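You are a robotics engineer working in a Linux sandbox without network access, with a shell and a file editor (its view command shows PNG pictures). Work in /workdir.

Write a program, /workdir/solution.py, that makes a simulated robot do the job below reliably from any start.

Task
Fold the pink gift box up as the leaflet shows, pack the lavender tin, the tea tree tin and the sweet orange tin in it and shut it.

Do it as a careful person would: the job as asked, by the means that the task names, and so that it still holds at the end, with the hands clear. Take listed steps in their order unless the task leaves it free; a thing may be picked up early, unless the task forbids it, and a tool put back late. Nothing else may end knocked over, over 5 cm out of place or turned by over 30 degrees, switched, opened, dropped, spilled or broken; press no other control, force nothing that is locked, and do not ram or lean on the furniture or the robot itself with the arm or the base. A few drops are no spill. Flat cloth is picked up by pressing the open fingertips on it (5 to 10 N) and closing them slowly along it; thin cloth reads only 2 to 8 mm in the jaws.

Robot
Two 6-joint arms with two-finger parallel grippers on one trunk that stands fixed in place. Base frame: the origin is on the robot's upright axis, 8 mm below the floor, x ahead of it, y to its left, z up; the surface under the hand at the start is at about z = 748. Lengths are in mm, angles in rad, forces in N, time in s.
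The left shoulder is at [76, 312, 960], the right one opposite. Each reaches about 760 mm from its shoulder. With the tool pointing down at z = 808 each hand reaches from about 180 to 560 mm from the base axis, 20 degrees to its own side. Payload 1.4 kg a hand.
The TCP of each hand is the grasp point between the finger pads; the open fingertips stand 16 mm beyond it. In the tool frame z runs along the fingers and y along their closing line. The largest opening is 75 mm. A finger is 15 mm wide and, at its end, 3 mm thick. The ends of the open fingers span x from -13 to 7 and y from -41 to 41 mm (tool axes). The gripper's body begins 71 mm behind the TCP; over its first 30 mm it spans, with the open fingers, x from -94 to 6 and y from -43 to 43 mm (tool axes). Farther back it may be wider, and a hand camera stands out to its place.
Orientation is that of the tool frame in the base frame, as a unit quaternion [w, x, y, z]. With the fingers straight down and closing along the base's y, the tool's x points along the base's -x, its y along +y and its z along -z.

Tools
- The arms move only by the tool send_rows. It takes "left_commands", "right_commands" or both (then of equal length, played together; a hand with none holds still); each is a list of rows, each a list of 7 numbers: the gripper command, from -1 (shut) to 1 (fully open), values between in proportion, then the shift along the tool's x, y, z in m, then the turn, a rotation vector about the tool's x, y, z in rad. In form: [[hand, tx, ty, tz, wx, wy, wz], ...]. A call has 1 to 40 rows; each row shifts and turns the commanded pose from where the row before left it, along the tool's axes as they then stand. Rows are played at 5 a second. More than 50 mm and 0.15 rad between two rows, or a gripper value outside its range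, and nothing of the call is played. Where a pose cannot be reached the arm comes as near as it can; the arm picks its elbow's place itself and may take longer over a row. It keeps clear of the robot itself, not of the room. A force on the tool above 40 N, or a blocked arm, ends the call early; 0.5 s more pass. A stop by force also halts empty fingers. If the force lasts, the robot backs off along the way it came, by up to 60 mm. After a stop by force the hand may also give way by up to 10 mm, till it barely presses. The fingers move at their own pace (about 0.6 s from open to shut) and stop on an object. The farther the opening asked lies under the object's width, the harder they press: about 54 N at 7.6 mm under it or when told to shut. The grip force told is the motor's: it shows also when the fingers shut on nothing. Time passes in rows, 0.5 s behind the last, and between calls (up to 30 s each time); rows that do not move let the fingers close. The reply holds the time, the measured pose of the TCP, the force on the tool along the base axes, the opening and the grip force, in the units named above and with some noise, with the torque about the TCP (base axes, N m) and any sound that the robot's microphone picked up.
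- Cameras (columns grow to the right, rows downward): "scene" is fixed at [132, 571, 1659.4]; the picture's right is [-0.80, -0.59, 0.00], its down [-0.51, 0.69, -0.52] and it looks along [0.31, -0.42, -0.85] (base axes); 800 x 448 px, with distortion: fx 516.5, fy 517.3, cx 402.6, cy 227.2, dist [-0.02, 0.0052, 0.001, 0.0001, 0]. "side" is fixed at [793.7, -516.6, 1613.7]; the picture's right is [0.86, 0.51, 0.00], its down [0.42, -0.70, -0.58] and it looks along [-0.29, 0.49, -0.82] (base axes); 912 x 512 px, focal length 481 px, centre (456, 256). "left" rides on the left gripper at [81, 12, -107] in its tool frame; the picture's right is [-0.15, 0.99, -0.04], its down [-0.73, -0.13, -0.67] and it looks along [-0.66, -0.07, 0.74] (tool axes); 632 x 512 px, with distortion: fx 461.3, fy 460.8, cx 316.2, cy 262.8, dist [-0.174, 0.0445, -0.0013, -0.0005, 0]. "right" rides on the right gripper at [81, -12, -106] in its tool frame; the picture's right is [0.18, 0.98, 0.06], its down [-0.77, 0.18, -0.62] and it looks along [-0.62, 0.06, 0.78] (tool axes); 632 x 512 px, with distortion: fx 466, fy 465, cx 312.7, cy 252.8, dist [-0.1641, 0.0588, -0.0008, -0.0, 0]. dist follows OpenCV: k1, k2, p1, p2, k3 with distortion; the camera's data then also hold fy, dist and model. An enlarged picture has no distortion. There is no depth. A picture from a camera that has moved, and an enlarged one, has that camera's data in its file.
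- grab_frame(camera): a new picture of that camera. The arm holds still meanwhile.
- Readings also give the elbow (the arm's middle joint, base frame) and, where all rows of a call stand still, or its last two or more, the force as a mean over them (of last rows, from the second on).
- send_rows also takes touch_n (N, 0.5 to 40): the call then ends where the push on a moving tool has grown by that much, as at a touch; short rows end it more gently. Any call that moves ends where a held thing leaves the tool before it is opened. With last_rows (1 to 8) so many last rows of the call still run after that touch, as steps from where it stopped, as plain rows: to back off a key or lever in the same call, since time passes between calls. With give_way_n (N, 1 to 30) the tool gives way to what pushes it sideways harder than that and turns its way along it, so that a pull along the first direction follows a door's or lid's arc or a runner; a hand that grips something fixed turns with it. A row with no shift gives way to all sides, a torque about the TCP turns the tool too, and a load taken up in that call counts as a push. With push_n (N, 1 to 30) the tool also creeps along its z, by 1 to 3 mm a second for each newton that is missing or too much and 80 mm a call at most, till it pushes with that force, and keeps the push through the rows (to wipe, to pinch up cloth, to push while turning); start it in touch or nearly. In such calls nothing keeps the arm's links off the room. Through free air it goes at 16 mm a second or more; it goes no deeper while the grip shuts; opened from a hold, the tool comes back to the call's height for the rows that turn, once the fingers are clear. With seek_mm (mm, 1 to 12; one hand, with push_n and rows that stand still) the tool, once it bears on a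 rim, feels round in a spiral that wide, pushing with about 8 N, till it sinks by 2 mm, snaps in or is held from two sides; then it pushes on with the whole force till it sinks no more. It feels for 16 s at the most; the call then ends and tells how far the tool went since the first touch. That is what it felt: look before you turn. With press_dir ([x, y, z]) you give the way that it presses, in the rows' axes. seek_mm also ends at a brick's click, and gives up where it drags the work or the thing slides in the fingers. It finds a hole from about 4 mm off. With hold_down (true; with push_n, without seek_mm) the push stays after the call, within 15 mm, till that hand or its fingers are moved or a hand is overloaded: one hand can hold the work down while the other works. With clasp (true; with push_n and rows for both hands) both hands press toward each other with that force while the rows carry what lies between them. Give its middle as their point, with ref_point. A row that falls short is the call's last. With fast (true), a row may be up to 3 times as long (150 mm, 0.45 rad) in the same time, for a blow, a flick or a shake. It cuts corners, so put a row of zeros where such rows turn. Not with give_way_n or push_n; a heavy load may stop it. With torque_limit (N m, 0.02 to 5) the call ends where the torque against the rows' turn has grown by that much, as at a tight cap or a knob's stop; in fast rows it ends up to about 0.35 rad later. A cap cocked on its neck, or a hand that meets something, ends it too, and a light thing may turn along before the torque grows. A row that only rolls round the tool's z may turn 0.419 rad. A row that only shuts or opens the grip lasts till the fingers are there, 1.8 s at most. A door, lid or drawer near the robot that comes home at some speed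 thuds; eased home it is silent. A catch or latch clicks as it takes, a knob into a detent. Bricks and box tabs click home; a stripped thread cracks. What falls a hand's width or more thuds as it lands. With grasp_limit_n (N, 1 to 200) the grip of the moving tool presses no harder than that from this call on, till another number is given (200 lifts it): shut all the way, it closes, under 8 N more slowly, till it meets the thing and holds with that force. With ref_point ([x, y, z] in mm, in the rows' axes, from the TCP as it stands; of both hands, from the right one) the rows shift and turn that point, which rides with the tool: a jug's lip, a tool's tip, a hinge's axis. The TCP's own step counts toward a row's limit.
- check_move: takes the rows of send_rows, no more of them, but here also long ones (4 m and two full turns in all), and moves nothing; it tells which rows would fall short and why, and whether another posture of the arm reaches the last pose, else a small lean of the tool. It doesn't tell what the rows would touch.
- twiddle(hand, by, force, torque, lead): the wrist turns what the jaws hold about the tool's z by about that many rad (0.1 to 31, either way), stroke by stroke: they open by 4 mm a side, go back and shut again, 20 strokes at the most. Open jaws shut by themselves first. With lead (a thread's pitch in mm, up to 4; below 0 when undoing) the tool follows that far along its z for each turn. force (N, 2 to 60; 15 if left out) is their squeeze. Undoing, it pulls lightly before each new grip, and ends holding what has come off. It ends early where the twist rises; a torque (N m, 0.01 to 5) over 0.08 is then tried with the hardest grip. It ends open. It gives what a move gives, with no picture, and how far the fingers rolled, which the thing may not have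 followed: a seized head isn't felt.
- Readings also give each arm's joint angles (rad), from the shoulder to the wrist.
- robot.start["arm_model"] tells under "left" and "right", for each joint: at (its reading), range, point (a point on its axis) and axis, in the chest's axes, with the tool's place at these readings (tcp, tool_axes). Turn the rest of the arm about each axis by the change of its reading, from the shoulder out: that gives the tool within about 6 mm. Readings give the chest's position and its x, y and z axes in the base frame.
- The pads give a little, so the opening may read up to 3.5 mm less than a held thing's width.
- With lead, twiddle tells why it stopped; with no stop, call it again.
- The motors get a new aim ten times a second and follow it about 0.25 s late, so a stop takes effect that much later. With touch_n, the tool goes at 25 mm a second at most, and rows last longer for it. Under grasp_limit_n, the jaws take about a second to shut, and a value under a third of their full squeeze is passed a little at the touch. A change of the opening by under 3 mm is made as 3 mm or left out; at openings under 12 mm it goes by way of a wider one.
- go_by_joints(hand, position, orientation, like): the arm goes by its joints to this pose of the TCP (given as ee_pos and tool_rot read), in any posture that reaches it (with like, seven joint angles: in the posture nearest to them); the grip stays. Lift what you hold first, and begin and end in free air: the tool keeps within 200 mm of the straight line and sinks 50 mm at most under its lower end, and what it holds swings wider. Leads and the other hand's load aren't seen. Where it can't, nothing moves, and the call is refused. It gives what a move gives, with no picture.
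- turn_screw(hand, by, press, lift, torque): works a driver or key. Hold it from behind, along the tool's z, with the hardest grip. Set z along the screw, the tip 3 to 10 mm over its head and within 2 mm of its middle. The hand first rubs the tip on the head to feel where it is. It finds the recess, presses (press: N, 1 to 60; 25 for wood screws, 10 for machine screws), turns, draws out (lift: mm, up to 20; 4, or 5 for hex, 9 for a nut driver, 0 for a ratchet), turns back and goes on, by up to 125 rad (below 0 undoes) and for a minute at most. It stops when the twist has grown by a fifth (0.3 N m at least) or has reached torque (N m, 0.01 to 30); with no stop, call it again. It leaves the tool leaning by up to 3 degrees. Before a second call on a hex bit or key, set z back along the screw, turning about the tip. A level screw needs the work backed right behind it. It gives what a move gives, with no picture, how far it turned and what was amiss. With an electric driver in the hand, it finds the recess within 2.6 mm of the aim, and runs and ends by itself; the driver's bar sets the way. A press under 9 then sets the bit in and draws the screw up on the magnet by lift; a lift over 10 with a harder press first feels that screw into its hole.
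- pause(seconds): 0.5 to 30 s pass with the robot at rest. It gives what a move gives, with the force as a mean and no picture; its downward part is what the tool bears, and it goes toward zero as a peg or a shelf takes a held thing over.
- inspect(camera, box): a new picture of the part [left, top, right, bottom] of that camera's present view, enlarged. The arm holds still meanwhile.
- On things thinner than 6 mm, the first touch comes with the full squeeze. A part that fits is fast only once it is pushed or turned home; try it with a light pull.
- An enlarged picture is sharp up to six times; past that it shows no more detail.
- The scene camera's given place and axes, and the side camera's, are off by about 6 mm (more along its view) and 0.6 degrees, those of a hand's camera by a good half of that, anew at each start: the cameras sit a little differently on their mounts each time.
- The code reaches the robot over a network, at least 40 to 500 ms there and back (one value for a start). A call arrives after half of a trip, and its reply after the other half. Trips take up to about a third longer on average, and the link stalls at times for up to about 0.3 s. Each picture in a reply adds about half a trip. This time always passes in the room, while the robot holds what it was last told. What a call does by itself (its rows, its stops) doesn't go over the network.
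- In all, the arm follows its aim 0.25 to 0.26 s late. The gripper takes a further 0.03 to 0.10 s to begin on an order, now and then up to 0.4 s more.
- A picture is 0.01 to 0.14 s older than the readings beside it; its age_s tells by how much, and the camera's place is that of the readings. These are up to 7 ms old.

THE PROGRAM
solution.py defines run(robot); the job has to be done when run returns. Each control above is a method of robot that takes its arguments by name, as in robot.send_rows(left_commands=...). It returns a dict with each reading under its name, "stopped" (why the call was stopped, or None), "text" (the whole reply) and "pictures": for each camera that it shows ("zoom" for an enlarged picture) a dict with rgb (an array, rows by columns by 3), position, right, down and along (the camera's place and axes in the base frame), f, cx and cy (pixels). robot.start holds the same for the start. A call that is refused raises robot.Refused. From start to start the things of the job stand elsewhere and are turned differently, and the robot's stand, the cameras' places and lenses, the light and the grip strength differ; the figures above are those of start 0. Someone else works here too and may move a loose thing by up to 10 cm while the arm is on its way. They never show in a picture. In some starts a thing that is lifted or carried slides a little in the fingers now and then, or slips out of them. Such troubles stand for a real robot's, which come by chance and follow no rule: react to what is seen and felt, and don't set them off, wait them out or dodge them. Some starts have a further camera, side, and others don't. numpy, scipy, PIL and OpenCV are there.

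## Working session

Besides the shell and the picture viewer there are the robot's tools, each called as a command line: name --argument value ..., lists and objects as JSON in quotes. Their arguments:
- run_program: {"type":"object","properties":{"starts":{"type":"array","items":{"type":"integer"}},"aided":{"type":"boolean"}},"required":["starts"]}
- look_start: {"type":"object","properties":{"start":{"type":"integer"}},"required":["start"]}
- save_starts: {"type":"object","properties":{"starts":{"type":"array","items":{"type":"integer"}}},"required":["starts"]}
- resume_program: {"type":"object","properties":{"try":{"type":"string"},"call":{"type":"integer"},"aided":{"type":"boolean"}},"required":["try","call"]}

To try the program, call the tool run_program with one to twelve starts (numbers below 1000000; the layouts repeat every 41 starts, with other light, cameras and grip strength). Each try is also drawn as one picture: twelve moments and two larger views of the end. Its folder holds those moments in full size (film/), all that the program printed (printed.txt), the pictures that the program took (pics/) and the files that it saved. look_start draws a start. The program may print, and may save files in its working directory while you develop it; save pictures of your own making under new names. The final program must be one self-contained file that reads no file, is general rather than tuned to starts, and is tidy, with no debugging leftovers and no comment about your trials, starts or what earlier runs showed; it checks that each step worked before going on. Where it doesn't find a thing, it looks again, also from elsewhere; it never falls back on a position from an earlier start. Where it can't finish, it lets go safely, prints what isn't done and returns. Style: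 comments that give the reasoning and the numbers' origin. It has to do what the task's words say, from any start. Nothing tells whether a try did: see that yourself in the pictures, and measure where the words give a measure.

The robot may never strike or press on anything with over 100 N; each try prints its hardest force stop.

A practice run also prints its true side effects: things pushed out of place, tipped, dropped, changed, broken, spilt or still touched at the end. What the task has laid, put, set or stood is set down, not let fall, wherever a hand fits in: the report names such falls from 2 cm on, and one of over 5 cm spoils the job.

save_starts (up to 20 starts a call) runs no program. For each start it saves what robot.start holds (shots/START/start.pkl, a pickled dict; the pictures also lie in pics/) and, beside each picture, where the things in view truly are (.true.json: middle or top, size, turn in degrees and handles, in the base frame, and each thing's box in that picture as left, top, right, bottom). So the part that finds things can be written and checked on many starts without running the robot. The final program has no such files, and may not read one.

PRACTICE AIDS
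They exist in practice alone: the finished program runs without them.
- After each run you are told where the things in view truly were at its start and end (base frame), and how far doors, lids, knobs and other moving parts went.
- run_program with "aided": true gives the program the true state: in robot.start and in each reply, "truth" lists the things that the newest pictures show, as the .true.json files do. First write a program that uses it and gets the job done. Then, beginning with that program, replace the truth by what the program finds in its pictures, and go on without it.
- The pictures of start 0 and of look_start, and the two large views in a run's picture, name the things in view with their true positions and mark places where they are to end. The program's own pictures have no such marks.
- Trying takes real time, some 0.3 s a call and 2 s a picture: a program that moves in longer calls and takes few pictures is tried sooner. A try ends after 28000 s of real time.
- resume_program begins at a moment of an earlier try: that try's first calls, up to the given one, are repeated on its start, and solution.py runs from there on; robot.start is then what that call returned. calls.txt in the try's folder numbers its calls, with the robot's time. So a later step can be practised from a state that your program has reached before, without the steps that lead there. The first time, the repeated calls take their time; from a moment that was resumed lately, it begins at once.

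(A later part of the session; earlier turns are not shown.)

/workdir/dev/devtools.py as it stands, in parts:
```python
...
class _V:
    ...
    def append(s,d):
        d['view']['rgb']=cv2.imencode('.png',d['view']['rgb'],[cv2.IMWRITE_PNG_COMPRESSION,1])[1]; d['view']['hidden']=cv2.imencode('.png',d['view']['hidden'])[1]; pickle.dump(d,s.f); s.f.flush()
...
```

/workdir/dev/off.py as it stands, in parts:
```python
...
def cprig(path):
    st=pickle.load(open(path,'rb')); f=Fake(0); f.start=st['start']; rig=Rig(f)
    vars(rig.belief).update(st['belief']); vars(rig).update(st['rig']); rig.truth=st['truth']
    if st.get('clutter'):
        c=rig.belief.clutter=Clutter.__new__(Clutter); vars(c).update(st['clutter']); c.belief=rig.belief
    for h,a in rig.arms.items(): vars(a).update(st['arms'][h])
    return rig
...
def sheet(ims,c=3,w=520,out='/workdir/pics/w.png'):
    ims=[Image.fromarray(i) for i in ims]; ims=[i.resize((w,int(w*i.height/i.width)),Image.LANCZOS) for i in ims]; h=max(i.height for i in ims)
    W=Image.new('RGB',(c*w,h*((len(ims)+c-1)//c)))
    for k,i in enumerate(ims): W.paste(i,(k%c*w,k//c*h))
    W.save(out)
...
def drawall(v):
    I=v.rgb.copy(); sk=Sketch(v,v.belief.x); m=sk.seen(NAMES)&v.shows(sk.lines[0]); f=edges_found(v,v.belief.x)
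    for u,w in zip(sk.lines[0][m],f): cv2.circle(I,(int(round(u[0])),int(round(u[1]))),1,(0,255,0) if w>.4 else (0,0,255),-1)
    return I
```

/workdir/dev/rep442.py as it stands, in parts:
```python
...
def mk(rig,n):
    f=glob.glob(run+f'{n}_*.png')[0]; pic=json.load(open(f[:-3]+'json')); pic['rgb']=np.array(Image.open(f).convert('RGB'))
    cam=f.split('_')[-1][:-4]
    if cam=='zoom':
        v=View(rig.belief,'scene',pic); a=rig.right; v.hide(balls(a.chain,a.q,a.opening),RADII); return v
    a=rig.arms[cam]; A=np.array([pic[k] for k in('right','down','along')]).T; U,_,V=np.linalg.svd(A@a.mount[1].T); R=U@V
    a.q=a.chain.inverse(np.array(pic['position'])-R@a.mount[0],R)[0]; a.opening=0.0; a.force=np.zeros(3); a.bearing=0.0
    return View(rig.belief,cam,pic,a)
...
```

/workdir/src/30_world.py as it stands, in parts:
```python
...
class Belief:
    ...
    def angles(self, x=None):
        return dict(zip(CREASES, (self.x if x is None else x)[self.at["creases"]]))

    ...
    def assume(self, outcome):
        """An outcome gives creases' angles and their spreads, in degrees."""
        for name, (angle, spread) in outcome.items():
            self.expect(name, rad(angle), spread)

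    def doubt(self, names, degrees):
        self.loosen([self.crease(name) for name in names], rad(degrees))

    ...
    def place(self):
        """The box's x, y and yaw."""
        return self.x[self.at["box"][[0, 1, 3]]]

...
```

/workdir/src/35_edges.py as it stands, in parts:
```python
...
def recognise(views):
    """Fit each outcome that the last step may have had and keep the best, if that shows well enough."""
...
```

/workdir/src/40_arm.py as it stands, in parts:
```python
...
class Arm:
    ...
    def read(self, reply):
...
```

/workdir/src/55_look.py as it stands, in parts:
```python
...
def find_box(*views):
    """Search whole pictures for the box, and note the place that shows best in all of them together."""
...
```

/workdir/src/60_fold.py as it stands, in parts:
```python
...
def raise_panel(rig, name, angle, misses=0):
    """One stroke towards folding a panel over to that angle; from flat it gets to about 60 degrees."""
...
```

```bash
cd /workdir && ls runs/108_start836/pics; python3 -c "
from PIL import Image
import glob
f=sorted(glob.glob('runs/108_start836/pics/*zoom*.png')); print(f)
ims=[Image.open(x) for x in f]
W=max(i.width for i in ims); H=sum(i.height for i in ims)
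o=Image.new('RGB',(W,H)); y=0
for i in ims: o.paste(i,(0,y)); y+=i.height
o.save('pics/w.png'); print(o.size)
"; cat runs/107_start836/t.txt runs/108_start836/t.txt
```

```text
1231_side.json
1231_side.png
1232_scene.json
1232_scene.png
[]
{'name': 'pink gift box', 'centre': [378.0, -86.0, 746.0], 'size': [193.0, 123.0, 3.0], 'yaw': 177.0, 'tilt': 0, 'foot_top_z': [745.0, 748.0]}
{'name': 'pink gift box', 'centre': [378.0, -86.0, 746.0], 'size': [193.0, 123.0, 3.0], 'yaw': 177.0, 'tilt': 0, 'foot_top_z': [745.0, 748.0]}
{'name': 'pink gift box', 'centre': [378.0, -74.0, 746.0], 'size': [193.0, 123.0, 3.0], 'yaw': 180.0, 'tilt': 0, 'foot_top_z': [745.0, 748.0]}
{'name': 'pink gift box', 'centre': [378.0, -74.0, 746.0], 'size': [193.0, 123.0, 3.0], 'yaw': 180.0, 'tilt': 0, 'foot_top_z': [745.0, 748.0]}Traceback (most recent call last):
  File "<string>", line 6, in <module>
    W=max(i.width for i in ims); H=sum(i.height for i in ims)
ValueError: max() iterable argument is empty
```

View /workdir/pics/w.png

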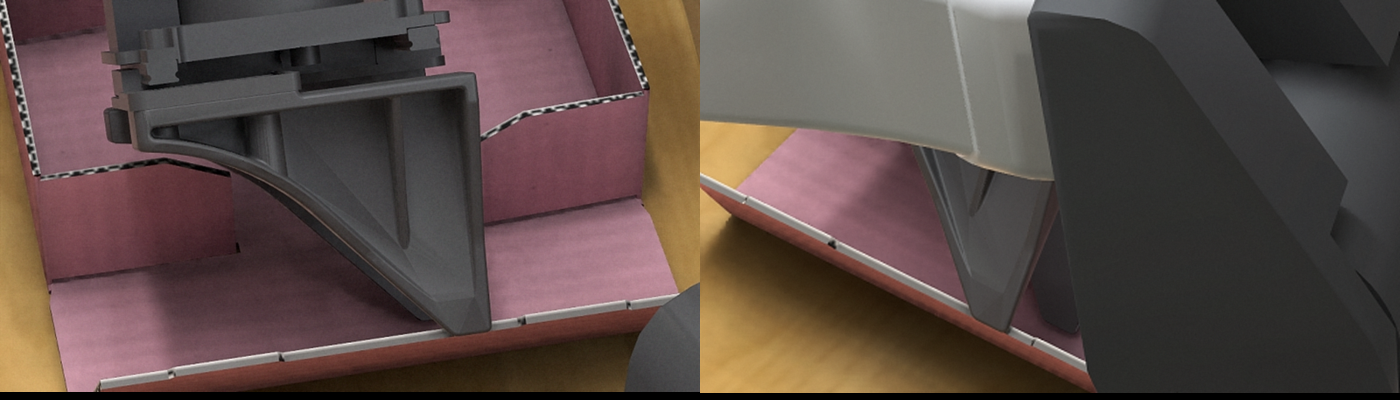

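```bash
cd /workdir && cat > solution.py <<'E'
import numpy as np
from PIL import Image
def run(robot):
    ims=[]
    for cam,c,w in (('side',(330,-90,800),130),('scene',(330,-90,800),130),('side',(470,-100,800),70),('scene',(470,-100,800),70)):
        p=robot.grab_frame(camera=cam)['pictures'][cam]
        d=np.array(c)-p['position']; z=d@p['along']; u=p['cx']+p['f']*(d@p['right'])/z; v=p['cy']+p['f']*(d@p['down'])/z; h=w*p['f']/z
        ims.append(Image.fromarray(robot.inspect(camera=cam,box=[int(u-h),int(v-h*.6),int(u+h),int(v+h*.6)])['pictures']['zoom']['rgb']).resize((700,420)))
    for cam in ('left','right'): ims.append(Image.fromarray(robot.grab_frame(camera=cam)['pictures'][cam]['rgb']).resize((518,420)))
    o=Image.new('RGB',(1400,1260))
    for k,i in enumerate(ims): o.paste(i,(k%2*700,k//2*420))
    o.save('sheet.png')
E
```

```text
(no output)
```

resume_program --try "104_start836" --call 1160 --aided false

```text
start 836: the program ran to its end; ended at 2171 s after 10 calls; force stops 0; side effects: gift box lid is still touched; picture: runs/109_start836/film.png
truly, at the start (base frame, mm): pink gift box middle [432.0, -145.0, 746.0], turned -171.0 degrees; lavender tin middle [400.0, 144.0, 758.0], turned -79.0 degrees; pink gift box inside top [433.0, -147.0, 748.0], turned -171.0 degrees; tea tree tin middle [545.0, 233.0, 758.0], turned -89.0 degrees; sweet orange tin middle [457.0, 197.0, 758.0], turned -135.0 degrees; pink gift box right front ear middle [300.0, -77.0, 746.0], turned to -0.0 degrees (shut 90.0, open 0.0); pink gift box right side middle [313.0, -164.0, 746.0], turned to 0.0 degrees (shut 90.0, open 0.0); pink gift box front wall middle [419.0, -60.0, 746.0], turned to -0.0 degrees (shut 90.0, open 0.0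); pink gift box wall top middle [415.0, -33.0, 746.0], turned to -0.0 degrees (shut 90.0, open 0.0); pink gift box inner wall middle [411.0, -6.0, 746.0], turned to -0.0 degrees (shut 90.0, open 0.0); pink gift box right back ear middle [327.0, -248.0, 746.0], turned to 0.0 degrees (shut 90.0, open 0.0); pink gift box back wall middle [446.0, -230.0, 746.0], turned to -0.0 degrees (shut 90.0, open 0.0); pink gift box left front ear middle [538.0, -40.0, 746.0], turned to -0.0 degrees (shut 90.0, open 0.0); pink gift box right lid wing middle [350.0, -329.0, 746.0], turned to 0.0 degrees (shut 90.0, open 0.0); pink gift box left side middle [552.0, -126.0, 746.0], turned to 0.0 degrees (shut 90.0, open 0.0); pink gift box lid middle [458.0, -309.0, 746.0], turned to -0.0 degrees (shut 90.0, open 0.0)
truly, at the end (base frame, mm): pink gift box middle [378.0, -74.0, 746.0], turned 180.0 degrees; lavender tin middle [435.0, -82.0, 756.0], turned -161.0 degrees; pink gift box inside top [378.0, -75.0, 748.0], turned 180.0 degrees; tea tree tin middle [321.0, -81.0, 756.0], turned 164.0 degrees; sweet orange tin middle [380.0, -77.0, 756.0], turned -168.0 degrees; pink gift box lid flap middle [378.0, -41.0, 870.0], turned to 72.5 degrees (shut 90.0, open 0.0); pink gift box lid middle [378.0, -97.0, 837.0], turned to 41.4 degrees (shut 90.0, open 0.0); pink gift box wall top middle [378.0, -15.0, 794.0], turned to 90.2 degrees (shut 90.0, open 0.0); pink gift box back wall middle [378.0, -135.0, 771.0], turned to 90.6 degrees (shut 90.0, open 0.0); pink gift box left back ear middle [448.0, -132.0, 770.0], turned to 90.5 degrees (shut 90.0, open 0.0); pink gift box left lid wing middle [470.0, -82.0, 827.0], turned to 91.4 degrees (shut 90.0, open 0.0); pink gift box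 inner wall middle [378.0, -19.0, 771.0], turned to 89.0 degrees (shut 90.0, open 0.0); pink gift box front wall middle [378.0, -12.0, 771.0], turned to 89.4 degrees (shut 90.0, open 0.0); pink gift box right lid wing middle [284.0, -82.0, 827.0], turned to 81.6 degrees (shut 90.0, open 0.0); pink gift box left side middle [475.0, -74.0, 771.0], turned to 90.2 degrees (shut 90.0, open 0.0); pink gift box right back ear middle [309.0, -131.0, 770.0], turned to 90.7 degrees (shut 90.0, open 0.0)
truly, parts that move: pink gift box right front ear turns from 90 (shut) to 0 (open) degrees: -0 at the start, -0 to -0 on the way, -0 at the end; pink gift box right side turns from 90 (shut) to 0 (open) degrees: 0 at the start, 0 to 0 on the way, 0 at the end; pink gift box front wall turns from 90 (shut) to 0 (open) degrees: -0 at the start, -0 to 89.4 on the way, 89.4 at the end; pink gift box wall top turns from 90 (shut) to 0 (open) degrees: -0 at the start, -0 to 90.2 on the way, 90.2 at the end; pink gift box inner wall turns from 90 (shut) to 0 (open) degrees: -0 at the start, -0 to 89 on the way, 89 at the end; pink gift box right back ear turns from 90 (shut) to 0 (open) degrees: 0 at the start, 0 to 90.7 on the way, 90.7 at the end; pink gift box back wall turns from 90 (shut) to 0 (open) degrees: -0 at the start, -0 to 90.6 on the way, 90.6 at the end; pink gift box left front ear turns from 90 (shut) to 0 (open) degrees: -0 at the start, -0 to -0 on the way, -0 at the end
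```

View /workdir/runs/109_start836/sheet.png

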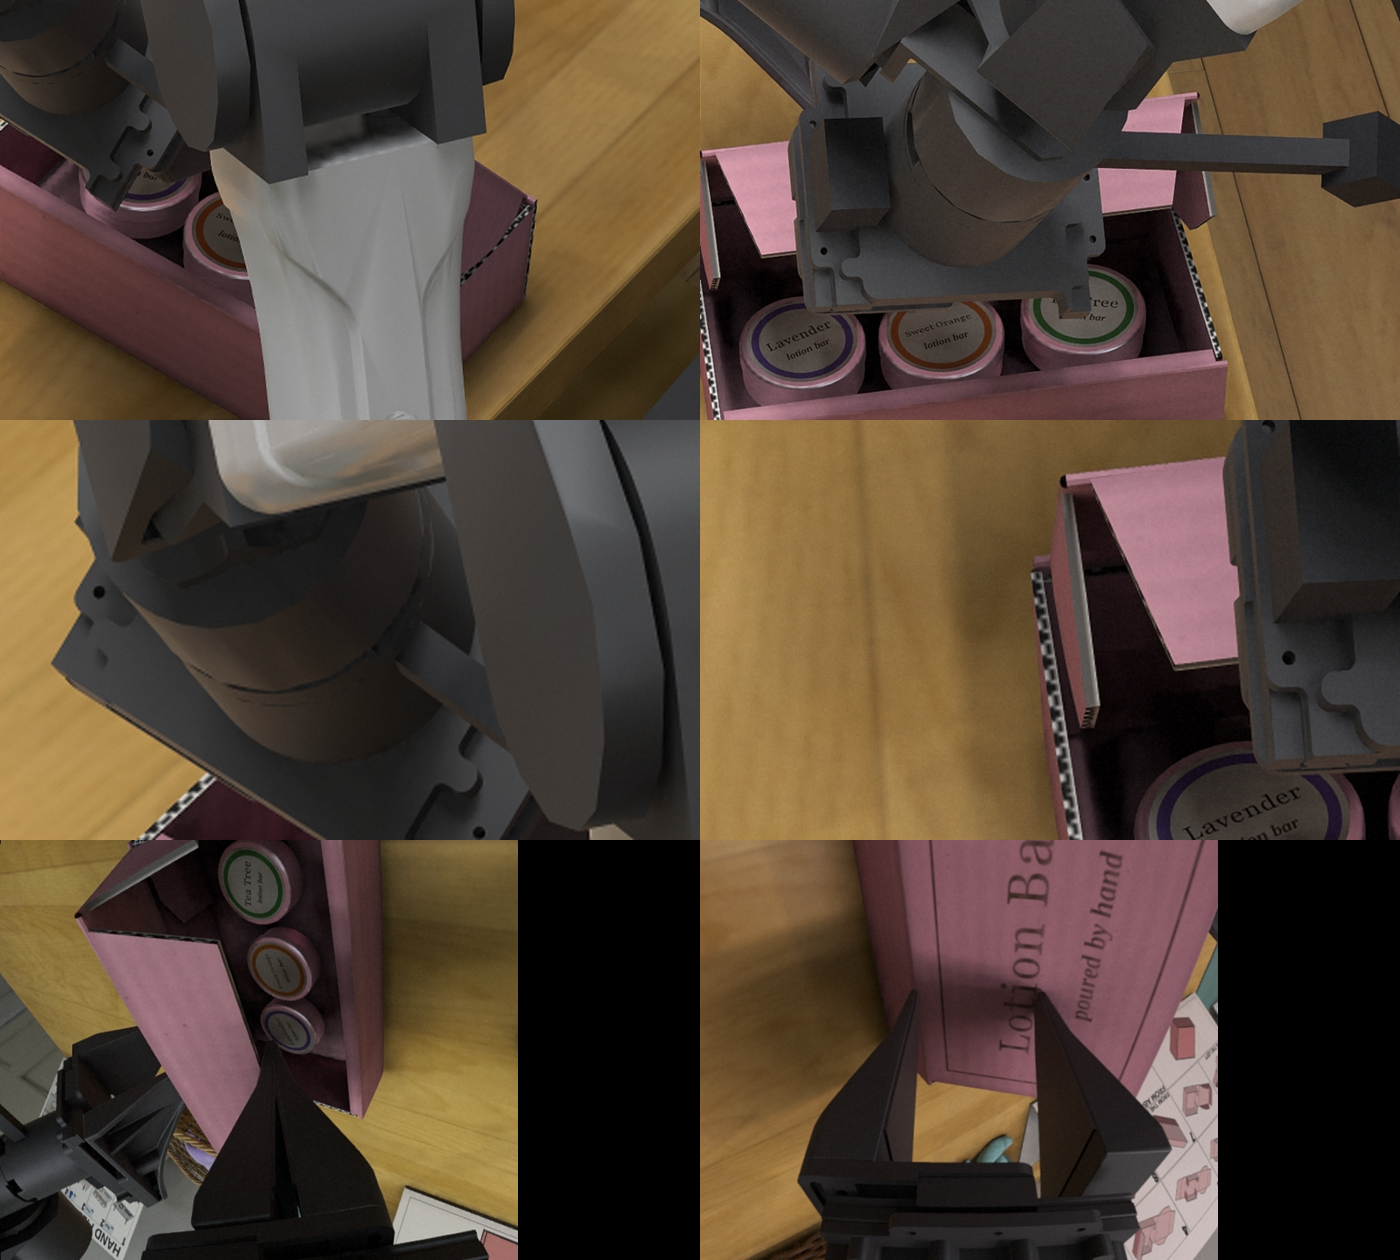

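```bash
cd /workdir; cat > dev/wings.py <<'E'
import sys,glob,re
for d in sorted(sum((glob.glob(f'/workdir/runs/{p}_start*') for p in sys.argv[1:]),[])):
    try: L=open(d+'/log.txt').read().split('\n')
    except: continue
    out={'+':[], '-':[]}; op=''
    for l in L:
        m=re.match(r'\d+ ([A-Z_]+) ?(\S*) ?(\S*)',l)
        if m: op=m[3] if m[1]=='RAISE_PANEL' and m[2][0]=='w' else m[1][:7]+m[2][:2]
        if 'obs[' in l:
            for s,v in re.findall(r' w([+-])=(\S+)',l): out[s].append(f'{op}:{v}')
    print(d.split('/')[-1].replace('_start',' '),'|',' '.join(out['+'][1:]),'|',' '.join(out['-'][1:]))
E
python3 dev/wings.py 099 100 105; cat src/60_fold.py src/65_push.py
```

```text
099 10 | 156:91^154 | 156:93^156 CLOSE_Lsc:90/92
099 14 | 156:90^154 | 156:90^160
099 17 | 156:89^155 | 156:90^154
099 18 | 156:92^156 | 156:89^145
099 2 | 156:2/0 156:36^68 156:89^154 | 156:91^157
099 49 | 156:91^156 | 156:91^157
099 5 | 156:91^155 | 156:92^157
099 52 | 156:90^154 | 156:92^149
099 53 | 156:93^157 CLOSE_Lsc:90/92 | 156:89^152
099 54 | 156:90^155 | 156:89^150
099 7 |  | 
099 9 | 156:91^156 | 156:89^150
100 14 | 156:90^154 | 156:91^155
100 17 | 156:90^154 | 156:90^134
100 18 | 156:90^154 | 156:90^145
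100 2 | 156:90^155 | 156:91^158
100 41 | 156:89^154 | 156:88/91^156 RAISE_Pfl:86 CLOSE_Lsc:90/88
100 44 | 156:89^153 | 156:90^154 RAISE_Pfl:87 CLOSE_Lsc:90/88
100 45 | 156:92^156 | 156:92^156
100 47 | 156:87^153 CLOSE_Lsc:90/88 | 156:90^155
100 53 | 156:92^156 | 156:91^156
100 56 | 156:89^152 | 156:88^151
100 60 | 156:91^154 | 156:92^157
100 7 | 156:90^154 | 156:89^159
105 833 | 156:89^153 | 156:89^152
105 836 | 156:89^156 | 156:92^156
105 852 | 156:92^158 | 156:90^159


# ---------------------------------------------------------------------------
# Folding a panel up from the table with one hand
#
# The card springs back to 0.64 of a fold's angle beyond the first 12 degrees. A panel that is
# to stand upright by itself therefore has to be folded right over and pressed flat.
# ---------------------------------------------------------------------------

PRESS = 24.0            # N; with a friction of 0.5, finger and table then each bear 12 N sideways
HEEL = 28.0             # mm off the open hand's middle; a push there leaves an eighth to the outer finger
LEVEL = rad(-2)         # the lean at which one open finger is on the card, the other on the table
LEAN = rad(40)          # leaning farther, the inner fingertip digs into the card


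def sprung(angle):
    return 0.64 * (angle - rad(12))


class Straddle:
    """Hand poses with one finger on either side of a crease that lies on the table.

    Places are complex numbers: outward from the crease, and up. A positive lean tips the hand
    inward, `pitch` tips it along the crease, and `roll` is the side that its camera is on.
    """

    def __init__(self, arm, name, along, roll, pitch=0.0):
        self.arm, self.name, self.panel = arm, name, PANELS[name]
        self.origin = self.panel.pivot + along * np.abs(self.panel.axis)
        self.upright = rot(self.panel.outward * pitch) @ frame(-Z, roll * self.panel.axis)
        self.outer = self.upright[:, 1] @ self.panel.outward    # the outer finger's side in the tool
        outline = self.panel.outline.astype(np.float32)
        self.depth = max(depth for depth in np.arange(38, 51, 0.25) if cv2.pointPolygonTest(
            outline, tuple((self.origin + depth * self.panel.outward)[:2]), False) >= 0)

    def edge(self, angles=None):
        R, t = panel_poses({**self.arm.belief.angles(), **(angles or {})})[self.name]
        edge = R @ (self.origin + self.depth * self.panel.outward) + t - self.origin
        return edge @ self.panel.outward + 1j * edge[2]

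    def force(self, inward, down):
        return -inward * self.arm.belief.box_pose()[1] @ self.panel.outward - down * Z

    def pose(self, place, lean, aside=0.0):
        """The middle between the fingertips lies `aside` from the place, towards the outer one."""
        origin, turn = self.arm.belief.box_pose()
        axes = turn @ rot(self.panel.axis * lean) @ self.upright
        point = self.origin + place.real * self.panel.outward + place.imag * Z
        corner = 7 * np.clip(5 * self.upright[2, 0], -1, 1)     # a pitched finger touches with this
        return origin + turn @ point + axes @ [-corner, self.outer * aside, 0], axes

    def heeled(self, lean, opening):
        """The pose with the inner fingertip on its spot."""
        return self.pose(SKIN * 1j - self.heel, lean, opening / 2)

    def stroke(self, leans):
        """Poses that turn about the inner fingertip while the outer pad carries the edge."""
        edge = self.edge()
        heel = self.heel = min(FULL_OPENING - 5 - edge.real, self.depth - 2.5)
        poses = [self.heeled(LEVEL, FULL_OPENING)]
        for lean in leans:
            crease = heel * np.exp(-1j * (lean - LEVEL))
            span = crease.real + np.sqrt(max(self.depth ** 2 - (edge.imag - crease.imag) ** 2, 0))
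            poses.append(self.heeled(lean, span))
        return poses

    def room(self):
        """Room for prying, to the robot's own limits and to the card that already stands."""
        tips, axes = map(np.array, zip(*self.stroke([LEAN / 2, LEAN]) + [self.heeled(LEAN, 15)]))
        belief = self.arm.belief
        card = belief.card([name for name in NAMES if name not in carried(self.name)])
        card = card[card[:, 2] > belief.table() + 12]
        room = leeway(self.arm, tips, axes, -PRESS * Z, [FULL_OPENING] * 3 + [15], bearing=-HEEL * self.outer)[0].min()
        if len(card):
            room = min([room] + [2 * hand_gap(card, *self.heeled(lean, opening), opening) for lean, opening
                                 in ((LEVEL, FULL_OPENING), (LEAN, FULL_OPENING), (LEAN, 20))])
        return room


def pry(rig, hand, angle, inward):
    """Raise a panel's edge: no finger fits under flat card, so friction has to lift it.

    The inner finger presses the neighbouring panel down, the outer one squeezes the cut edge,
    and the hand tips inward. It pushes `inward` so that the inner finger's friction holds the blank still.
    """
    arm = hand.arm
    tip, axes = hand.stroke([])[0]
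    sink(rig, arm, tip + 12 * Z, axes)
    land(rig, arm, tip, axes)
    miss = arm.pose()[0] - tip
    poses = [(tip + miss, axes) for tip, axes in hand.stroke(np.linspace(LEVEL, LEAN, 9))[1:]]
    arm.bearing = -HEEL * hand.outer
    rig.move(arm, [arm.goal] * 3, np.outer([0.5, 0.75, 1], -PRESS * Z))
    arm.grip = min(hand.heel * np.sin(angle) / np.sin(angle - LEAN + LEVEL), 38)
    rig.move(arm, arm.line(poses[:1] * 4), hand.force(inward, PRESS), grasp_limit_n=13)
    arm.bearing = -42 * hand.outer          # beyond the inner finger, to lift with the outer one
    rig.move(arm, arm.line(poses[1:], 10), hand.force(inward, PRESS - 2))
    rig.wait(5)                             # a crease takes its set within seconds
    S(rig, "dwell")  # DEV
    # Open and come upright about the inner fingertip, which would drag the card if it moved.
    openings = np.r_[np.linspace(arm.opening, FULL_OPENING, 5)[1:], [FULL_OPENING] * 5]
    leans = np.r_[[LEAN] * 3, np.linspace(LEAN, rad(8), 6)]
    miss = arm.pose()[0] - hand.heeled(LEAN, arm.opening)[0]
    tips, axes = zip(*map(hand.heeled, leans, openings))
    arm.bearing = -33 * hand.outer
    rig.move(arm, arm.joints(tips + miss, axes)[0], np.outer([15] + [10] * 6 + [5, 0], -Z), openings)
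    arm.bearing = 0.0


# Where along each crease its panel has a straight edge to squeeze.
PRY_SPOTS = {"side": (0, -20, 20), "inner": (20, -20), "wing": (180, 172, 190), "flap": (0, -30, 30)}


def raise_panel(rig, name, angle, misses=0):
    """One stroke towards folding a panel over to that angle; from flat it gets to about 60 degrees."""
    belief = rig.belief
    hands = [Straddle(*choice) for choice in itertools.product(
        rig.arms.values(), [name], PRY_SPOTS[name.strip("+-")], (1, -1), rad([0, -10, 10]))]
    scores = [worth(hand.room()) - 30 * abs(hand.upright[2, 0])
              - 0.08 * np.linalg.norm(np.abs(hand.origin) - np.abs(hands[0].origin)) for hand in hands]
    yield max(scores)
    hand = hands[np.argmax(scores)]
    park(rig, rig.other(hand.arm))
    come_over(rig, hand.arm, *hand.stroke([])[0], FULL_OPENING)
    glance(rig, hand.arm)
    belief.doubt(carried(name), 20)
    belief.doubt(["front", "top"] if name == "inner" else [], 3)
    pry(rig, hand, angle, (5.5, 4.3, 6.7)[misses % 3])      # the arm's level force is only known to 1 or 2 N
    belief.expect(name, min(sprung(angle), 2.5 * belief.angles()[name] + rad(25)), 25)
    belief.nudged(5.0)
    rise(rig, hand.arm)


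def grid(xs, ys):
    """Spots on the inner face of the flat blank."""
    return np.array([[x, y, SKIN] for x in xs for y in ys], float)


# ---------------------------------------------------------------------------
# Folds that take both hands: one holds the box down, the other pushes
# ---------------------------------------------------------------------------

HOLD = 20.0             # N


class Way:
    """A hand's path: fingertips, tool axes and forces, with a price for what speaks against it."""

    def __init__(self, arm, poses, forces, price=0.0, opening=0.0):
        self.arm, self.price, self.opening = arm, price, opening
        self.tips, self.axes = map(np.array, zip(*poses))
        self.forces = np.broadcast_to(forces, self.tips.shape)

    def __getitem__(self, part):
        return Way(self.arm, zip(self.tips[part], self.axes[part]), self.forces[part], self.price,
                   self.opening[part] if np.ndim(self.opening) else self.opening)

    def __add__(self, rest):
        return Way(self.arm, zip(np.r_[self.tips, rest.tips], np.r_[self.axes, rest.axes]),
                   np.r_[self.forces, rest.forces], self.price,
                   np.r_[self.opening, rest.opening] if np.ndim(self.opening) else self.opening)

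    def shifted(self, shift):
        return Way(self.arm, zip(self.tips + shift, self.axes), self.forces, self.price, self.opening)

    def room(self):
        return leeway(self.arm, self.tips, self.axes, self.forces, np.max(self.opening))


def plan_pair(rig, ways, spots, prices, card, duties=((0 * Z, -HOLD * Z),)):
    """Choose one of the ways and a hold for the other hand: score, the way's number, spot, axes."""
    rooms = [way.room() for way in ways]
    scores = np.array([worth(room.min()) - way.price for way, (room, _) in zip(ways, rooms)])
    best = -np.inf, None, None, None
    for arm in {way.arm for way in ways}:
        places = rig.belief.on_panel("floor", spots)
        across = 0.03 * places[:, 1] * np.sign(arm.chain.base[1])       # arms had better not cross
        holds = Holds(rig.other(arm), places, prices + across - across.min(), card, duties)
        for number in [n for n in np.argsort(-scores) if ways[n].arm is arm][:10]:
            way, centres = ways[number], rooms[number][1]
            if scores[number] + worth(np.inf) < best[0]:
                break
            ends = np.c_[way.tips[[0, -1], :2], [rig.belief.table() + HOVER] * 2]
            score, spot, axes = holds.best(np.r_[centres[np.linspace(0, len(centres) - 1, 6).astype(int)],
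                                                 leeway(arm, ends, way.axes[[0, -1]])[1]])
            if scores[number] + score > best[0]:
                best = scores[number] + score, number, spots[spot], axes
    return best[0] - 12, *best[1:]      # so that it compares with one hand's score


def shove(rig, arm, goals, forces, grips=None, counter=0.5, **options):
    """Move a pushing hand, while the holding one counters that share of its level force."""
    holder = rig.other(arm)
    forces = np.broadcast_to(forces, (len(goals), 3))
    back = holder.force * Z - forces * [counter, counter, 0]
    rig.play({arm: arm.steps(goals, forces, grips), holder: holder.steps([holder.goal] * len(goals), back)},
             **options)


def follow(rig, way, **options):
    shove(rig, way.arm, way.arm.joints(way.tips, way.axes)[0], way.forces,
          way.opening if np.ndim(way.opening) else None, **options)


def ear_way(belief, name, arm, roll, pitch, angles, sides=rad(87)):
    """The way of a hand that pinches an ear from above and turns it about its crease.

    The folded side is softer than the ear's fresh crease, so a mere push would only tip it.
    It is held a little outward, which lifts the ear's lower edge clear of the floor.
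    """
    panel, side = PANELS[name], PANELS[PANELS[name].parent]
    spot = side.pivot + 31 * side.outward + panel.pivot + 46 * panel.outward
    axes = about(2, pitch) @ frame(-side.outward, roll * panel.outward)
    poses = [belief.panel_pose(name, {panel.parent: lean, name: angle}) for angle, lean in np.broadcast(angles, sides)]
    return Way(arm, [(R @ spot + t, R @ axes) for R, t in poses], np.zeros(3), 10 * abs(pitch))


def fold_ear(rig, name):
    belief = rig.belief
    now = belief.angles()[name]
    angles = np.linspace(now, rad(158), 19)
    choices, ways = [], []

    def jaws(angle):
        """Wide jaws catch the ear although the hand starts up to 25 degrees ahead of it."""
        return 32 + 80 * (angle - now)

    for choice in itertools.product(rig.arms.values(), (1, -1), rad([-24, -12, 0, 12, 24])):
        way = ear_way(belief, name, *choice, angles)
        free, wide = (leeway(way.arm, way.tips, way.axes, opening=opening)[0] > 5 for opening in (0, jaws(angles)))
        first = np.argmax(free & wide)
        last = first + np.argmin(np.r_[free[first:], False]) - 1
        if wide[first] and angles[first] < now + rad(25) and sprung(angles[last]) > min(now + rad(20), rad(85)):
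            choices.append((*choice, angles[first:last + 1]))
            ways.append(ear_way(belief, name, *choices[-1]))
            late, early = angles[first] - now, angles[-1] - angles[last]
            ways[-1].price += 10 * late + np.interp(early, [0, 0.3, 3], [0, 12, 24])
    card = np.concatenate([belief.card()] + [belief.card([name], {name: angle}) for angle in angles[::6]])
    rows = {"inner": -145, "front": -85, "floor": 0, "back": 85, "lid": 150}       # of those that still lie flat
    spots = grid((-70, -35, 0, 35, 70), [y for panel, y in rows.items()
                                         if np.linalg.norm(belief.in_box(belief.on_panel(panel, y * Y)) - y * Y) < 4])
    score, number, spot, axes = plan_pair(rig, ways, spots, 0.02 * np.abs(spots[:, 0]), card)
    yield score
    arm, roll, pitch, angles = choices[number]
    park(rig, arm)
    hold(rig, rig.other(arm), spot, axes, 12)
    come_over(rig, arm, ways[number].tips[0], ways[number].axes[0], jaws(angles[0]))
    glance(rig, arm)
    back = np.linspace(angles[-1], max(sprung(angles[-1]), angles[0]), 7)
    # The side is left upright: if it leant outward, the front would later wedge it farther out.
    turn = np.r_[angles, [angles[-1]] * 12, back]
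    sides = np.interp(np.arange(len(turn)) - len(angles), [0, 4], rad([87, 89.7]))
    way = ear_way(belief, name, arm, roll, pitch, turn, sides)
    sink(rig, arm, way.tips[0], way.axes[0])
    belief.doubt([name], 30)
    belief.doubt([PANELS[name].parent], 3)
    shut(rig, arm, 15)
    follow(rig, way)
    rig.move(arm, [arm.goal], None, 22.0)
    belief.outcomes = [{name: (np.degrees(back[-1]), 10)}, {name: (np.degrees(now) + 25, 25)}]
    park(rig, arm)
    let_go(rig, rig.other(arm))
```

```bash
cd /workdir && cat dev/rep836.py dev/off.py dev/pp.py; grep -n pause runs/104_start836/calls.txt | cut -d: -f2 | tr '\n' ';'; ls runs/104_start836/pics | grep png | tr '\n' ' ' | sed 's/.png//g' | cut -c 700-2000
```

```text
import off
from off import *
import rep442
rep442.run='/workdir/runs/104_start836/pics/'
cp=max(glob.glob('/workdir/runs/105_start836/cp_*.pkl'),key=lambda f:int(f.split('_')[-1][:-4]))
def show(b,*a): print(*a,np.round(b.place()[:2]),round(np.degrees(b.place()[2])),{k:round(np.degrees(v)) for k,v in b.angles().items() if k in('back','lid','flap','front','side+','side-')})
if __name__=='__main__':
  for ns in ((1255,1262,1263),(1266,1271,1272),(1305,)):
    for dbt in (15,0):
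        rig=cprig(cp); b=rig.belief; b.nudged(3.0); vs=[rep442.mk(rig,n) if n!=1305 else None for n in ns]
        if vs[0] is None: continue
        b.doubt(b.folded(),dbt); s=b.snapshot()
        for n,v in zip(ns,vs):
            b.restore(s); b.outcomes=[AJAR]; r=find_box(v); show(b,n,dbt,r)
import sys,glob; sys.path.insert(0,'/workdir/dev')
import util,pickle,time
from PIL import Image
exec(''.join(open(f).read() for f in sorted(glob.glob('/workdir/src/*.py'))))
np.set_printoptions(precision=2,suppress=True,linewidth=200)
class Fake:
    Refused=Exception
    def __init__(s,n): s.start=util.start(n)
def offrig(n,box=True):
    rig=Rig(Fake(n))
    if box:
        t=util.truth(n)['pink gift box']; rig.belief.reset(rig.belief.at['box'],np.r_[t['centre'],rad(t['yaw'])],[.4,.4,.4,.006])
    return rig
def cprig(path):
    st=pickle.load(open(path,'rb')); f=Fake(0); f.start=st['start']; rig=Rig(f)
    vars(rig.belief).update(st['belief']); vars(rig).update(st['rig']); rig.truth=st['truth']
    if st.get('clutter'):
        c=rig.belief.clutter=Clutter.__new__(Clutter); vars(c).update(st['clutter']); c.belief=rig.belief
    for h,a in rig.arms.items(): vars(a).update(st['arms'][h])
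    return rig
def iterviews(run,lo=0,hi=99999):
    p=f'/workdir/runs/{run}/'; start=pickle.load(open(p+'start.pkl','rb')); f=open(p+'views.pkl','rb')
    while True:
        try: d=pickle.load(f)
        except EOFError: break
        if d['n']>hi: break
        if lo<=d['n']:
            for k in('rgb','hidden'): d['view'][k]=cv2.imdecode(d['view'][k],-1)
            b=Belief(start); b.x,b.P=d['x'].copy(),d['P'].copy(); v=View.__new__(View); vars(v).update(d['view']); v.belief=b
            v.smooth=cv2.GaussianBlur(v.rgb.astype(np.float32),(0,0),0.8); v.d=d; v.pink=pinkness(v.smooth); yield v
def loadviews(run,lo=0,hi=99999): return list(iterviews(run,lo,hi))
def truesync(v):
    b=v.belief; b.reset(b.at['box'][[0,1,3]],v.d['tbox'][[0,1,3]],[.4,.4,.003])
    for k in CREASES:
        if k in v.d['truth']: b.reset(b.crease(k),rad(v.d['truth'][k]['now']),0)
def P(*a): pass
D=P
def drawm(view):
    I=view.rgb.copy()
    for u,w in zip(*getattr(view,'matched',([],[]))): cv2.circle(I,(int(round(u[0])),int(round(u[1]))),1,(0,255,0) if w>.4 else (0,0,255),-1)
    return I
def sheet(ims,c=3,w=520,out='/workdir/pics/w.png'):
    ims=[Image.fromarray(i) for i in ims]; ims=[i.resize((w,int(w*i.height/i.width)),Image.LANCZOS) for i in ims]; h=max(i.height for i in ims)
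    W=Image.new('RGB',(c*w,h*((len(ims)+c-1)//c)))
    for k,i in enumerate(ims): W.paste(i,(k%c*w,k//c*h))
    W.save(out)
def remask(v):
    if v.q is None: return v
    black=np.zeros(v.hidden.shape,np.uint8)
    for side in (1,-1):
        outline = np.r_[FINGER_OUTLINE + v.d['opening'][v.camera] / 2 * Y, [[7, 0, -60], [7, 0, -110], [7, 65, -110]]]
        cv2.fillPoly(black, [np.int32(v.pixels(outline * [1, side, 1], v.mount(v.belief.x)))], 1)
    v.geo=black; v.hidden=v.hidden|cv2.dilate(cv2.erode(black,np.ones((9,9))),np.ones((19,19))); return v
def drawall(v):
    I=v.rgb.copy(); sk=Sketch(v,v.belief.x); m=sk.seen(NAMES)&v.shows(sk.lines[0]); f=edges_found(v,v.belief.x)
    for u,w in zip(sk.lines[0][m],f): cv2.circle(I,(int(round(u[0])),int(round(u[1]))),1,(0,255,0) if w>.4 else (0,0,255),-1)
    return I
# pp.py RUNDIR lo hi [filter] [max]: sheet of the program's own pictures
import sys,glob,os
from PIL import Image, ImageDraw
d,lo,hi=sys.argv[1],int(sys.argv[2]),int(sys.argv[3]); flt=sys.argv[4] if len(sys.argv)>4 else ''; mx=int(sys.argv[5]) if len(sys.argv)>5 else 12
fs=sorted((int(os.path.basename(f).split('_')[0]),f) for f in glob.glob(f'/workdir/runs/{d}/pics/*.png'))
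fs=[f for n,f in fs if lo<=n<=hi and flt in os.path.basename(f)]; print(len(fs),' '.join(os.path.basename(f)[:-4] for f in fs[:60]))
fs=fs[:mx]; h=225 if flt=='zoom' else 324
W=Image.new('RGB',(1600,h*((len(fs)+3)//4)))
for k,f in enumerate(fs):
    i=Image.open(f).convert('RGB'); i.thumbnail((400,h)); ImageDraw.Draw(i).text((3,3),os.path.basename(f),fill='yellow'); W.paste(i,(k%4*400,k//4*h))
W.save('/workdir/pics/w.png')
88 182.9 s pause;117 239.1 s pause;148 302.4 s pause;179 366.1 s pause;229 455.7 s pause;262 522.7 s pause;293 588.0 s pause;537 1067.3 s pause;739 1384.6 s pause;774 1452.2 s pause;805 1509.7 s pause;834 1564.1 s pause;863 1621.9 s pause;901 1695.3 s pause;1181 2195.4 s pause;scene 1312_right 1319_right 1320_zoom 1323_right 1328_right 1329_zoom 1336_left 1341_left 1342_zoom 1345_left 1351_left 1352_zoom 1357_right 1360_right 1361_zoom 1364_scene 1371_right 1378_right 1379_zoom 1382_right 1385_right 1386_zoom 1391_left 1394_left 1395_zoom 1400_right 1405_right 1406_zoom 1410_scene 1413_right 1416_right 1417_zoom 151_right 157_right 158_zoom 164_right 186_right 192_right 193_zoom 198_right 220_right 226_right 227_zoom 233_right 248_right 249_zoom 253_right 274_right 282_right 283_zoom 288_right 309_right 315_right 316_zoom 321_right 342_right 348_right 349_zoom 354_left 366_right 392_right 397_right 398_zoom 402_right 417_right 418_zoom 426_left 437_right 467_right 473_right 474_zoom 479_left 490_right 520_right 526_right 527_zoom 532_left 543_right 567_right 572_right 573_zoom 576_right 597_right 602_right 603_zoom 607_right 620_right 621_zoom 626_right 637_left 726_right 731_right 732_zoom 735_right 753_right 760_right 761_zoom 764_right 779_right 780_zoom 783_right 804_right 811_right 812_zoom 819_right 840_right 847_right 848_zoom 851_right 872_right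 877_right 878_zoom 881_right 901_right 906_right 907_zoom 911_right 931_right 938_right 939_zoom 942_right 945_right 946_zoom 949_right 970_right 977_right 978_zoom 985_left 996_right 
```

```bash
cd /workdir && python3 dev/pp.py 104_start836 810 1200 zoom 16; cat dev/rep442.py
```

```text
12 812_zoom 848_zoom 878_zoom 907_zoom 939_zoom 946_zoom 978_zoom 1030_zoom 1074_zoom 1109_zoom 1146_zoom 1186_zoom
from off import *
import json
run='/workdir/runs/102_start442/pics/'
cp=sorted(glob.glob('/workdir/runs/103_start442/cp_*.pkl'))[0]
def mk(rig,n):
    f=glob.glob(run+f'{n}_*.png')[0]; pic=json.load(open(f[:-3]+'json')); pic['rgb']=np.array(Image.open(f).convert('RGB'))
    cam=f.split('_')[-1][:-4]
    if cam=='zoom':
        v=View(rig.belief,'scene',pic); a=rig.right; v.hide(balls(a.chain,a.q,a.opening),RADII); return v
    a=rig.arms[cam]; A=np.array([pic[k] for k in('right','down','along')]).T; U,_,V=np.linalg.svd(A@a.mount[1].T); R=U@V
    a.q=a.chain.inverse(np.array(pic['position'])-R@a.mount[0],R)[0]; a.opening=0.0; a.force=np.zeros(3); a.bearing=0.0
    return View(rig.belief,cam,pic,a)
if __name__=='__main__':
    rig=cprig(cp); b=rig.belief; ims=[]
    for ns in ((1445,1450,1451),(1468,1473,1474),(1498,1504,1505)):
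        vs=[mk(rig,n) for n in ns]; b.nudged(3.0); b.doubt([n for n,s in b.spreads().items() if 0<s<rad(3)],1.5); s=b.snapshot()
        for nm,o in(('SHUT',SHUT),('AJAR',AJAR)):
            b.assume(o); f=fit_folds(vs); A=b.angles(); print(ns,nm,round(f,2),[round(likeness(v)) for v in vs],{k:round(np.degrees(A[k])) for k in('back','lid','flap','front')},round(np.degrees(lid_slope(b)),1))
            if ns[0]==1468: ims+=[drawall(v) for v in vs]
            b.restore(s)
        b.outcomes=[SHUT,AJAR]; recognise(vs); print('  ->',round(np.degrees(lid_slope(b)),1),round(np.degrees(b.angles()['flap'])))
    sheet(ims,3,520)
```

View /workdir/pics/w.png

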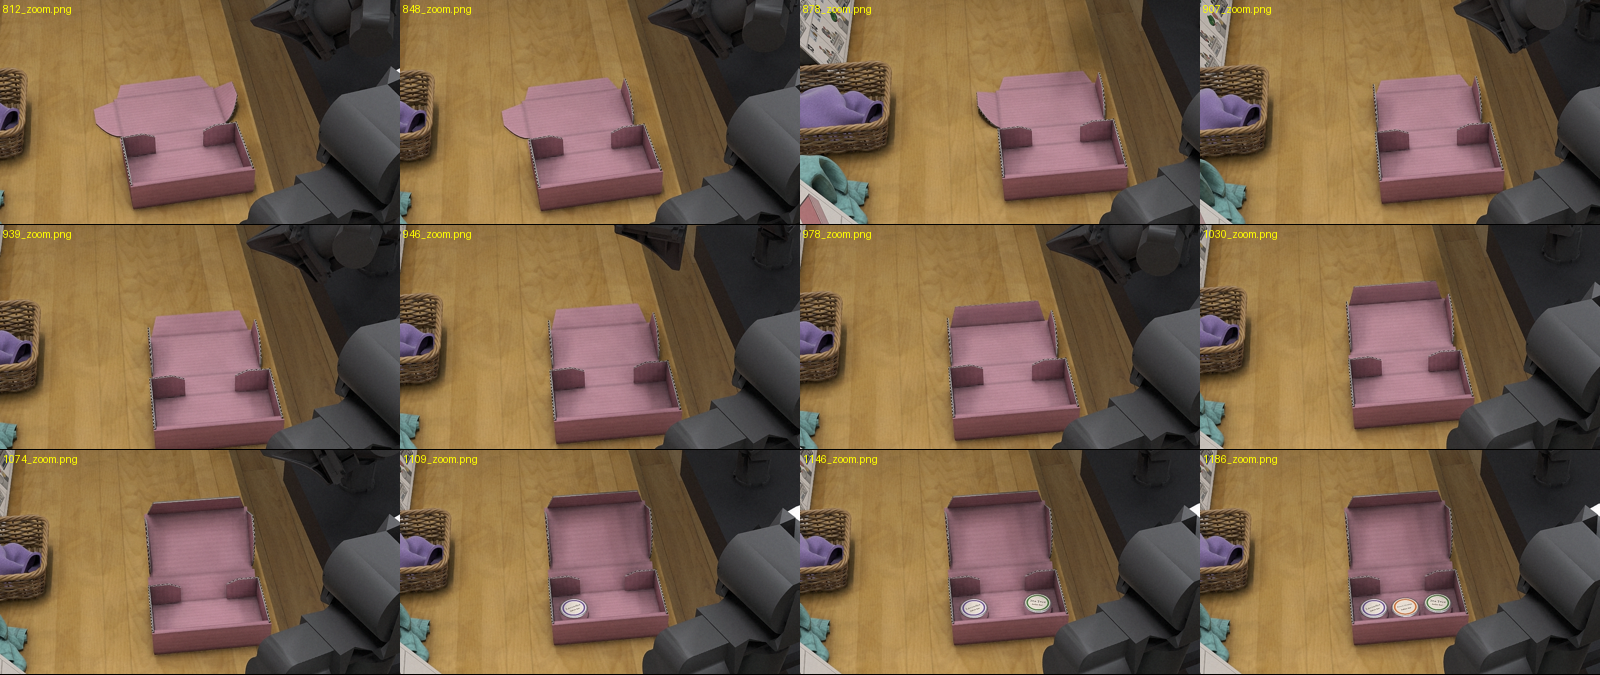

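```bash
cd /workdir && grep -n -A4 "^FINGER_OUTLINE\|^TIP" src/*.py; cat > dev/t60.py <<'E'
from off import *
import re
for d in sorted(glob.glob('/workdir/runs/100_start*')+glob.glob('/workdir/runs/105_start*')):
    L=open(d+'/log.txt').read()
    ns=[int(n) for n in re.findall(r'^(\d+) RAISE_PANEL flap',L,re.M)]
    if not ns: continue
    cp=max(int(l.split()[0]) for l in open(d+'/cps.txt') if int(l.split()[0])<=ns[-1]); rig=cprig(f'{d}/cp_{cp}.pkl')
    g=raise_panel(rig,'flap',2.); sc=next(g); loc=g.gi_frame.f_locals; h=loc['hands'][np.argmax(loc['scores'])]
    side=lambda h: round(h.origin[0]*np.sign(h.upright[0,0]))
    print(d[14:],'toward camera',side(h),'pitch',round(h.upright[2,0],2),'cam x',round(h.upright[0,0]),{a:round(max(s for s,h in zip(loc['scores'],loc['hands']) if side(h)==a)) for a in(-30,0,30)})
E
python3 dev/t60.py
```

```text
src/10_kin.py:70:TIP = np.array([0.0, 0.0, 16.0])        # middle of the shut fingers' flat end, tool frame
src/10_kin.py-71-
src/10_kin.py-72-
src/10_kin.py-73-class Chain:
src/10_kin.py-74-    """Closed-form kinematics of one arm, with lengths from robot.start["arm_model"].
--
src/30_world.py:182:FINGER_OUTLINE = np.array([[7, 23.9, -50], [7, 7.9, -11.5], [7, 3.15, 16], [7, 0.4, 16],
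src/30_world.py-183-                           [-6.8, 0.4, 16], [-39, 0.4, -31]])
src/30_world.py-184-
src/30_world.py-185-
src/30_world.py-186-class View:
100_start14 toward camera 0 pitch 0.0 cam x 1 {-30: 17, 0: 19, 30: 17}
100_start17 toward camera 0 pitch 0.0 cam x 1 {-30: 15, 0: 19, 30: 4}
100_start18 toward camera 0 pitch 0.0 cam x 1 {-30: 16, 0: 18, 30: 16}
100_start2 toward camera 0 pitch 0.0 cam x 1 {-30: 17, 0: 20, 30: 17}
100_start41 toward camera 0 pitch 0.0 cam x 1 {-30: 16, 0: 19, 30: 16}
100_start44 toward camera 0 pitch 0.0 cam x 1 {-30: 16, 0: 19, 30: 16}
100_start45 toward camera 0 pitch -0.17 cam x 1 {-30: 12, 0: 15, 30: 13}
100_start47 toward camera 0 pitch 0.0 cam x 1 {-30: 16, 0: 19, 30: 17}
100_start53 toward camera 0 pitch 0.0 cam x 1 {-30: 16, 0: 19, 30: 17}
100_start56 toward camera 0 pitch 0.0 cam x 1 {-30: 15, 0: 18, 30: 15}
100_start60 toward camera 0 pitch 0.0 cam x 1 {-30: 16, 0: 18, 30: 16}
100_start7 toward camera 0 pitch 0.0 cam x 1 {-30: 16, 0: 19, 30: 16}
105_start833 toward camera 0 pitch 0.0 cam x 1 {-30: 16, 0: 19, 30: 16}
105_start836 toward camera 0 pitch 0.0 cam x 1 {-30: 16, 0: 18, 30: 16}
105_start852 toward camera 0 pitch 0.0 cam x 1 {-30: 16, 0: 19, 30: 16}
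```

```bash
cd /workdir && cat > dev/t61.py <<'E'
from off import *
import rep442,re
rep442.run='/workdir/runs/104_start836/pics/'
d='/workdir/runs/105_start836'; L=open(d+'/log.txt').read()
n0=int(re.findall(r'^(\d+) RAISE_PANEL w',L,re.M)[0]); cp=max(int(l.split()[0]) for l in open(d+'/cps.txt') if int(l.split()[0])<=n0)
ims=[]
for ns,st in (((840,847,848),{'wing+':88}),((872,877,878),{'wing+':88,'wing-':35}),((901,906,907),{'wing+':88,'wing-':88}),((931,938,939),{'wing+':88,'wing-':88,'flap':30}),((970,977,978),{'wing+':88,'wing-':88,'flap':70})):
    rig=cprig(f'{d}/cp_{cp}.pkl'); b=rig.belief; vs=[rep442.mk(rig,n) for n in ns]
    b.assume({k:(v,10) for k,v in st.items()}); b.outcomes=[]; r=find_box(*vs); b.doubt(list(st),8); r2=recognise(vs)
    print(ns,r,r2,np.round(b.place()[:2]),round(np.degrees(b.place()[2])),{k:round(np.degrees(b.angles()[k]),1) for k in st})
    ims+=[drawall(v) for v in vs[:2]]
sheet(ims[4:8],2,700)
E
python3 dev/t61.py
```

```text
(840, 847, 848) True True [ 385. -118.] 182 {'wing+': np.float64(86.4)}
(872, 877, 878) True True [ 370. -110.] 178 {'wing+': np.float64(85.1), 'wing-': np.float64(25.7)}
(901, 906, 907) True True [ 369. -109.] 177 {'wing+': np.float64(85.3), 'wing-': np.float64(91.8)}
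(931, 938, 939) True True [371. -86.] 177 {'wing+': np.float64(84.9), 'wing-': np.float64(91.9), 'flap': np.float64(35.6)}
(970, 977, 978) True True [372. -88.] 177 {'wing+': np.float64(85.3), 'wing-': np.float64(91.5), 'flap': np.float64(72.3)}
```

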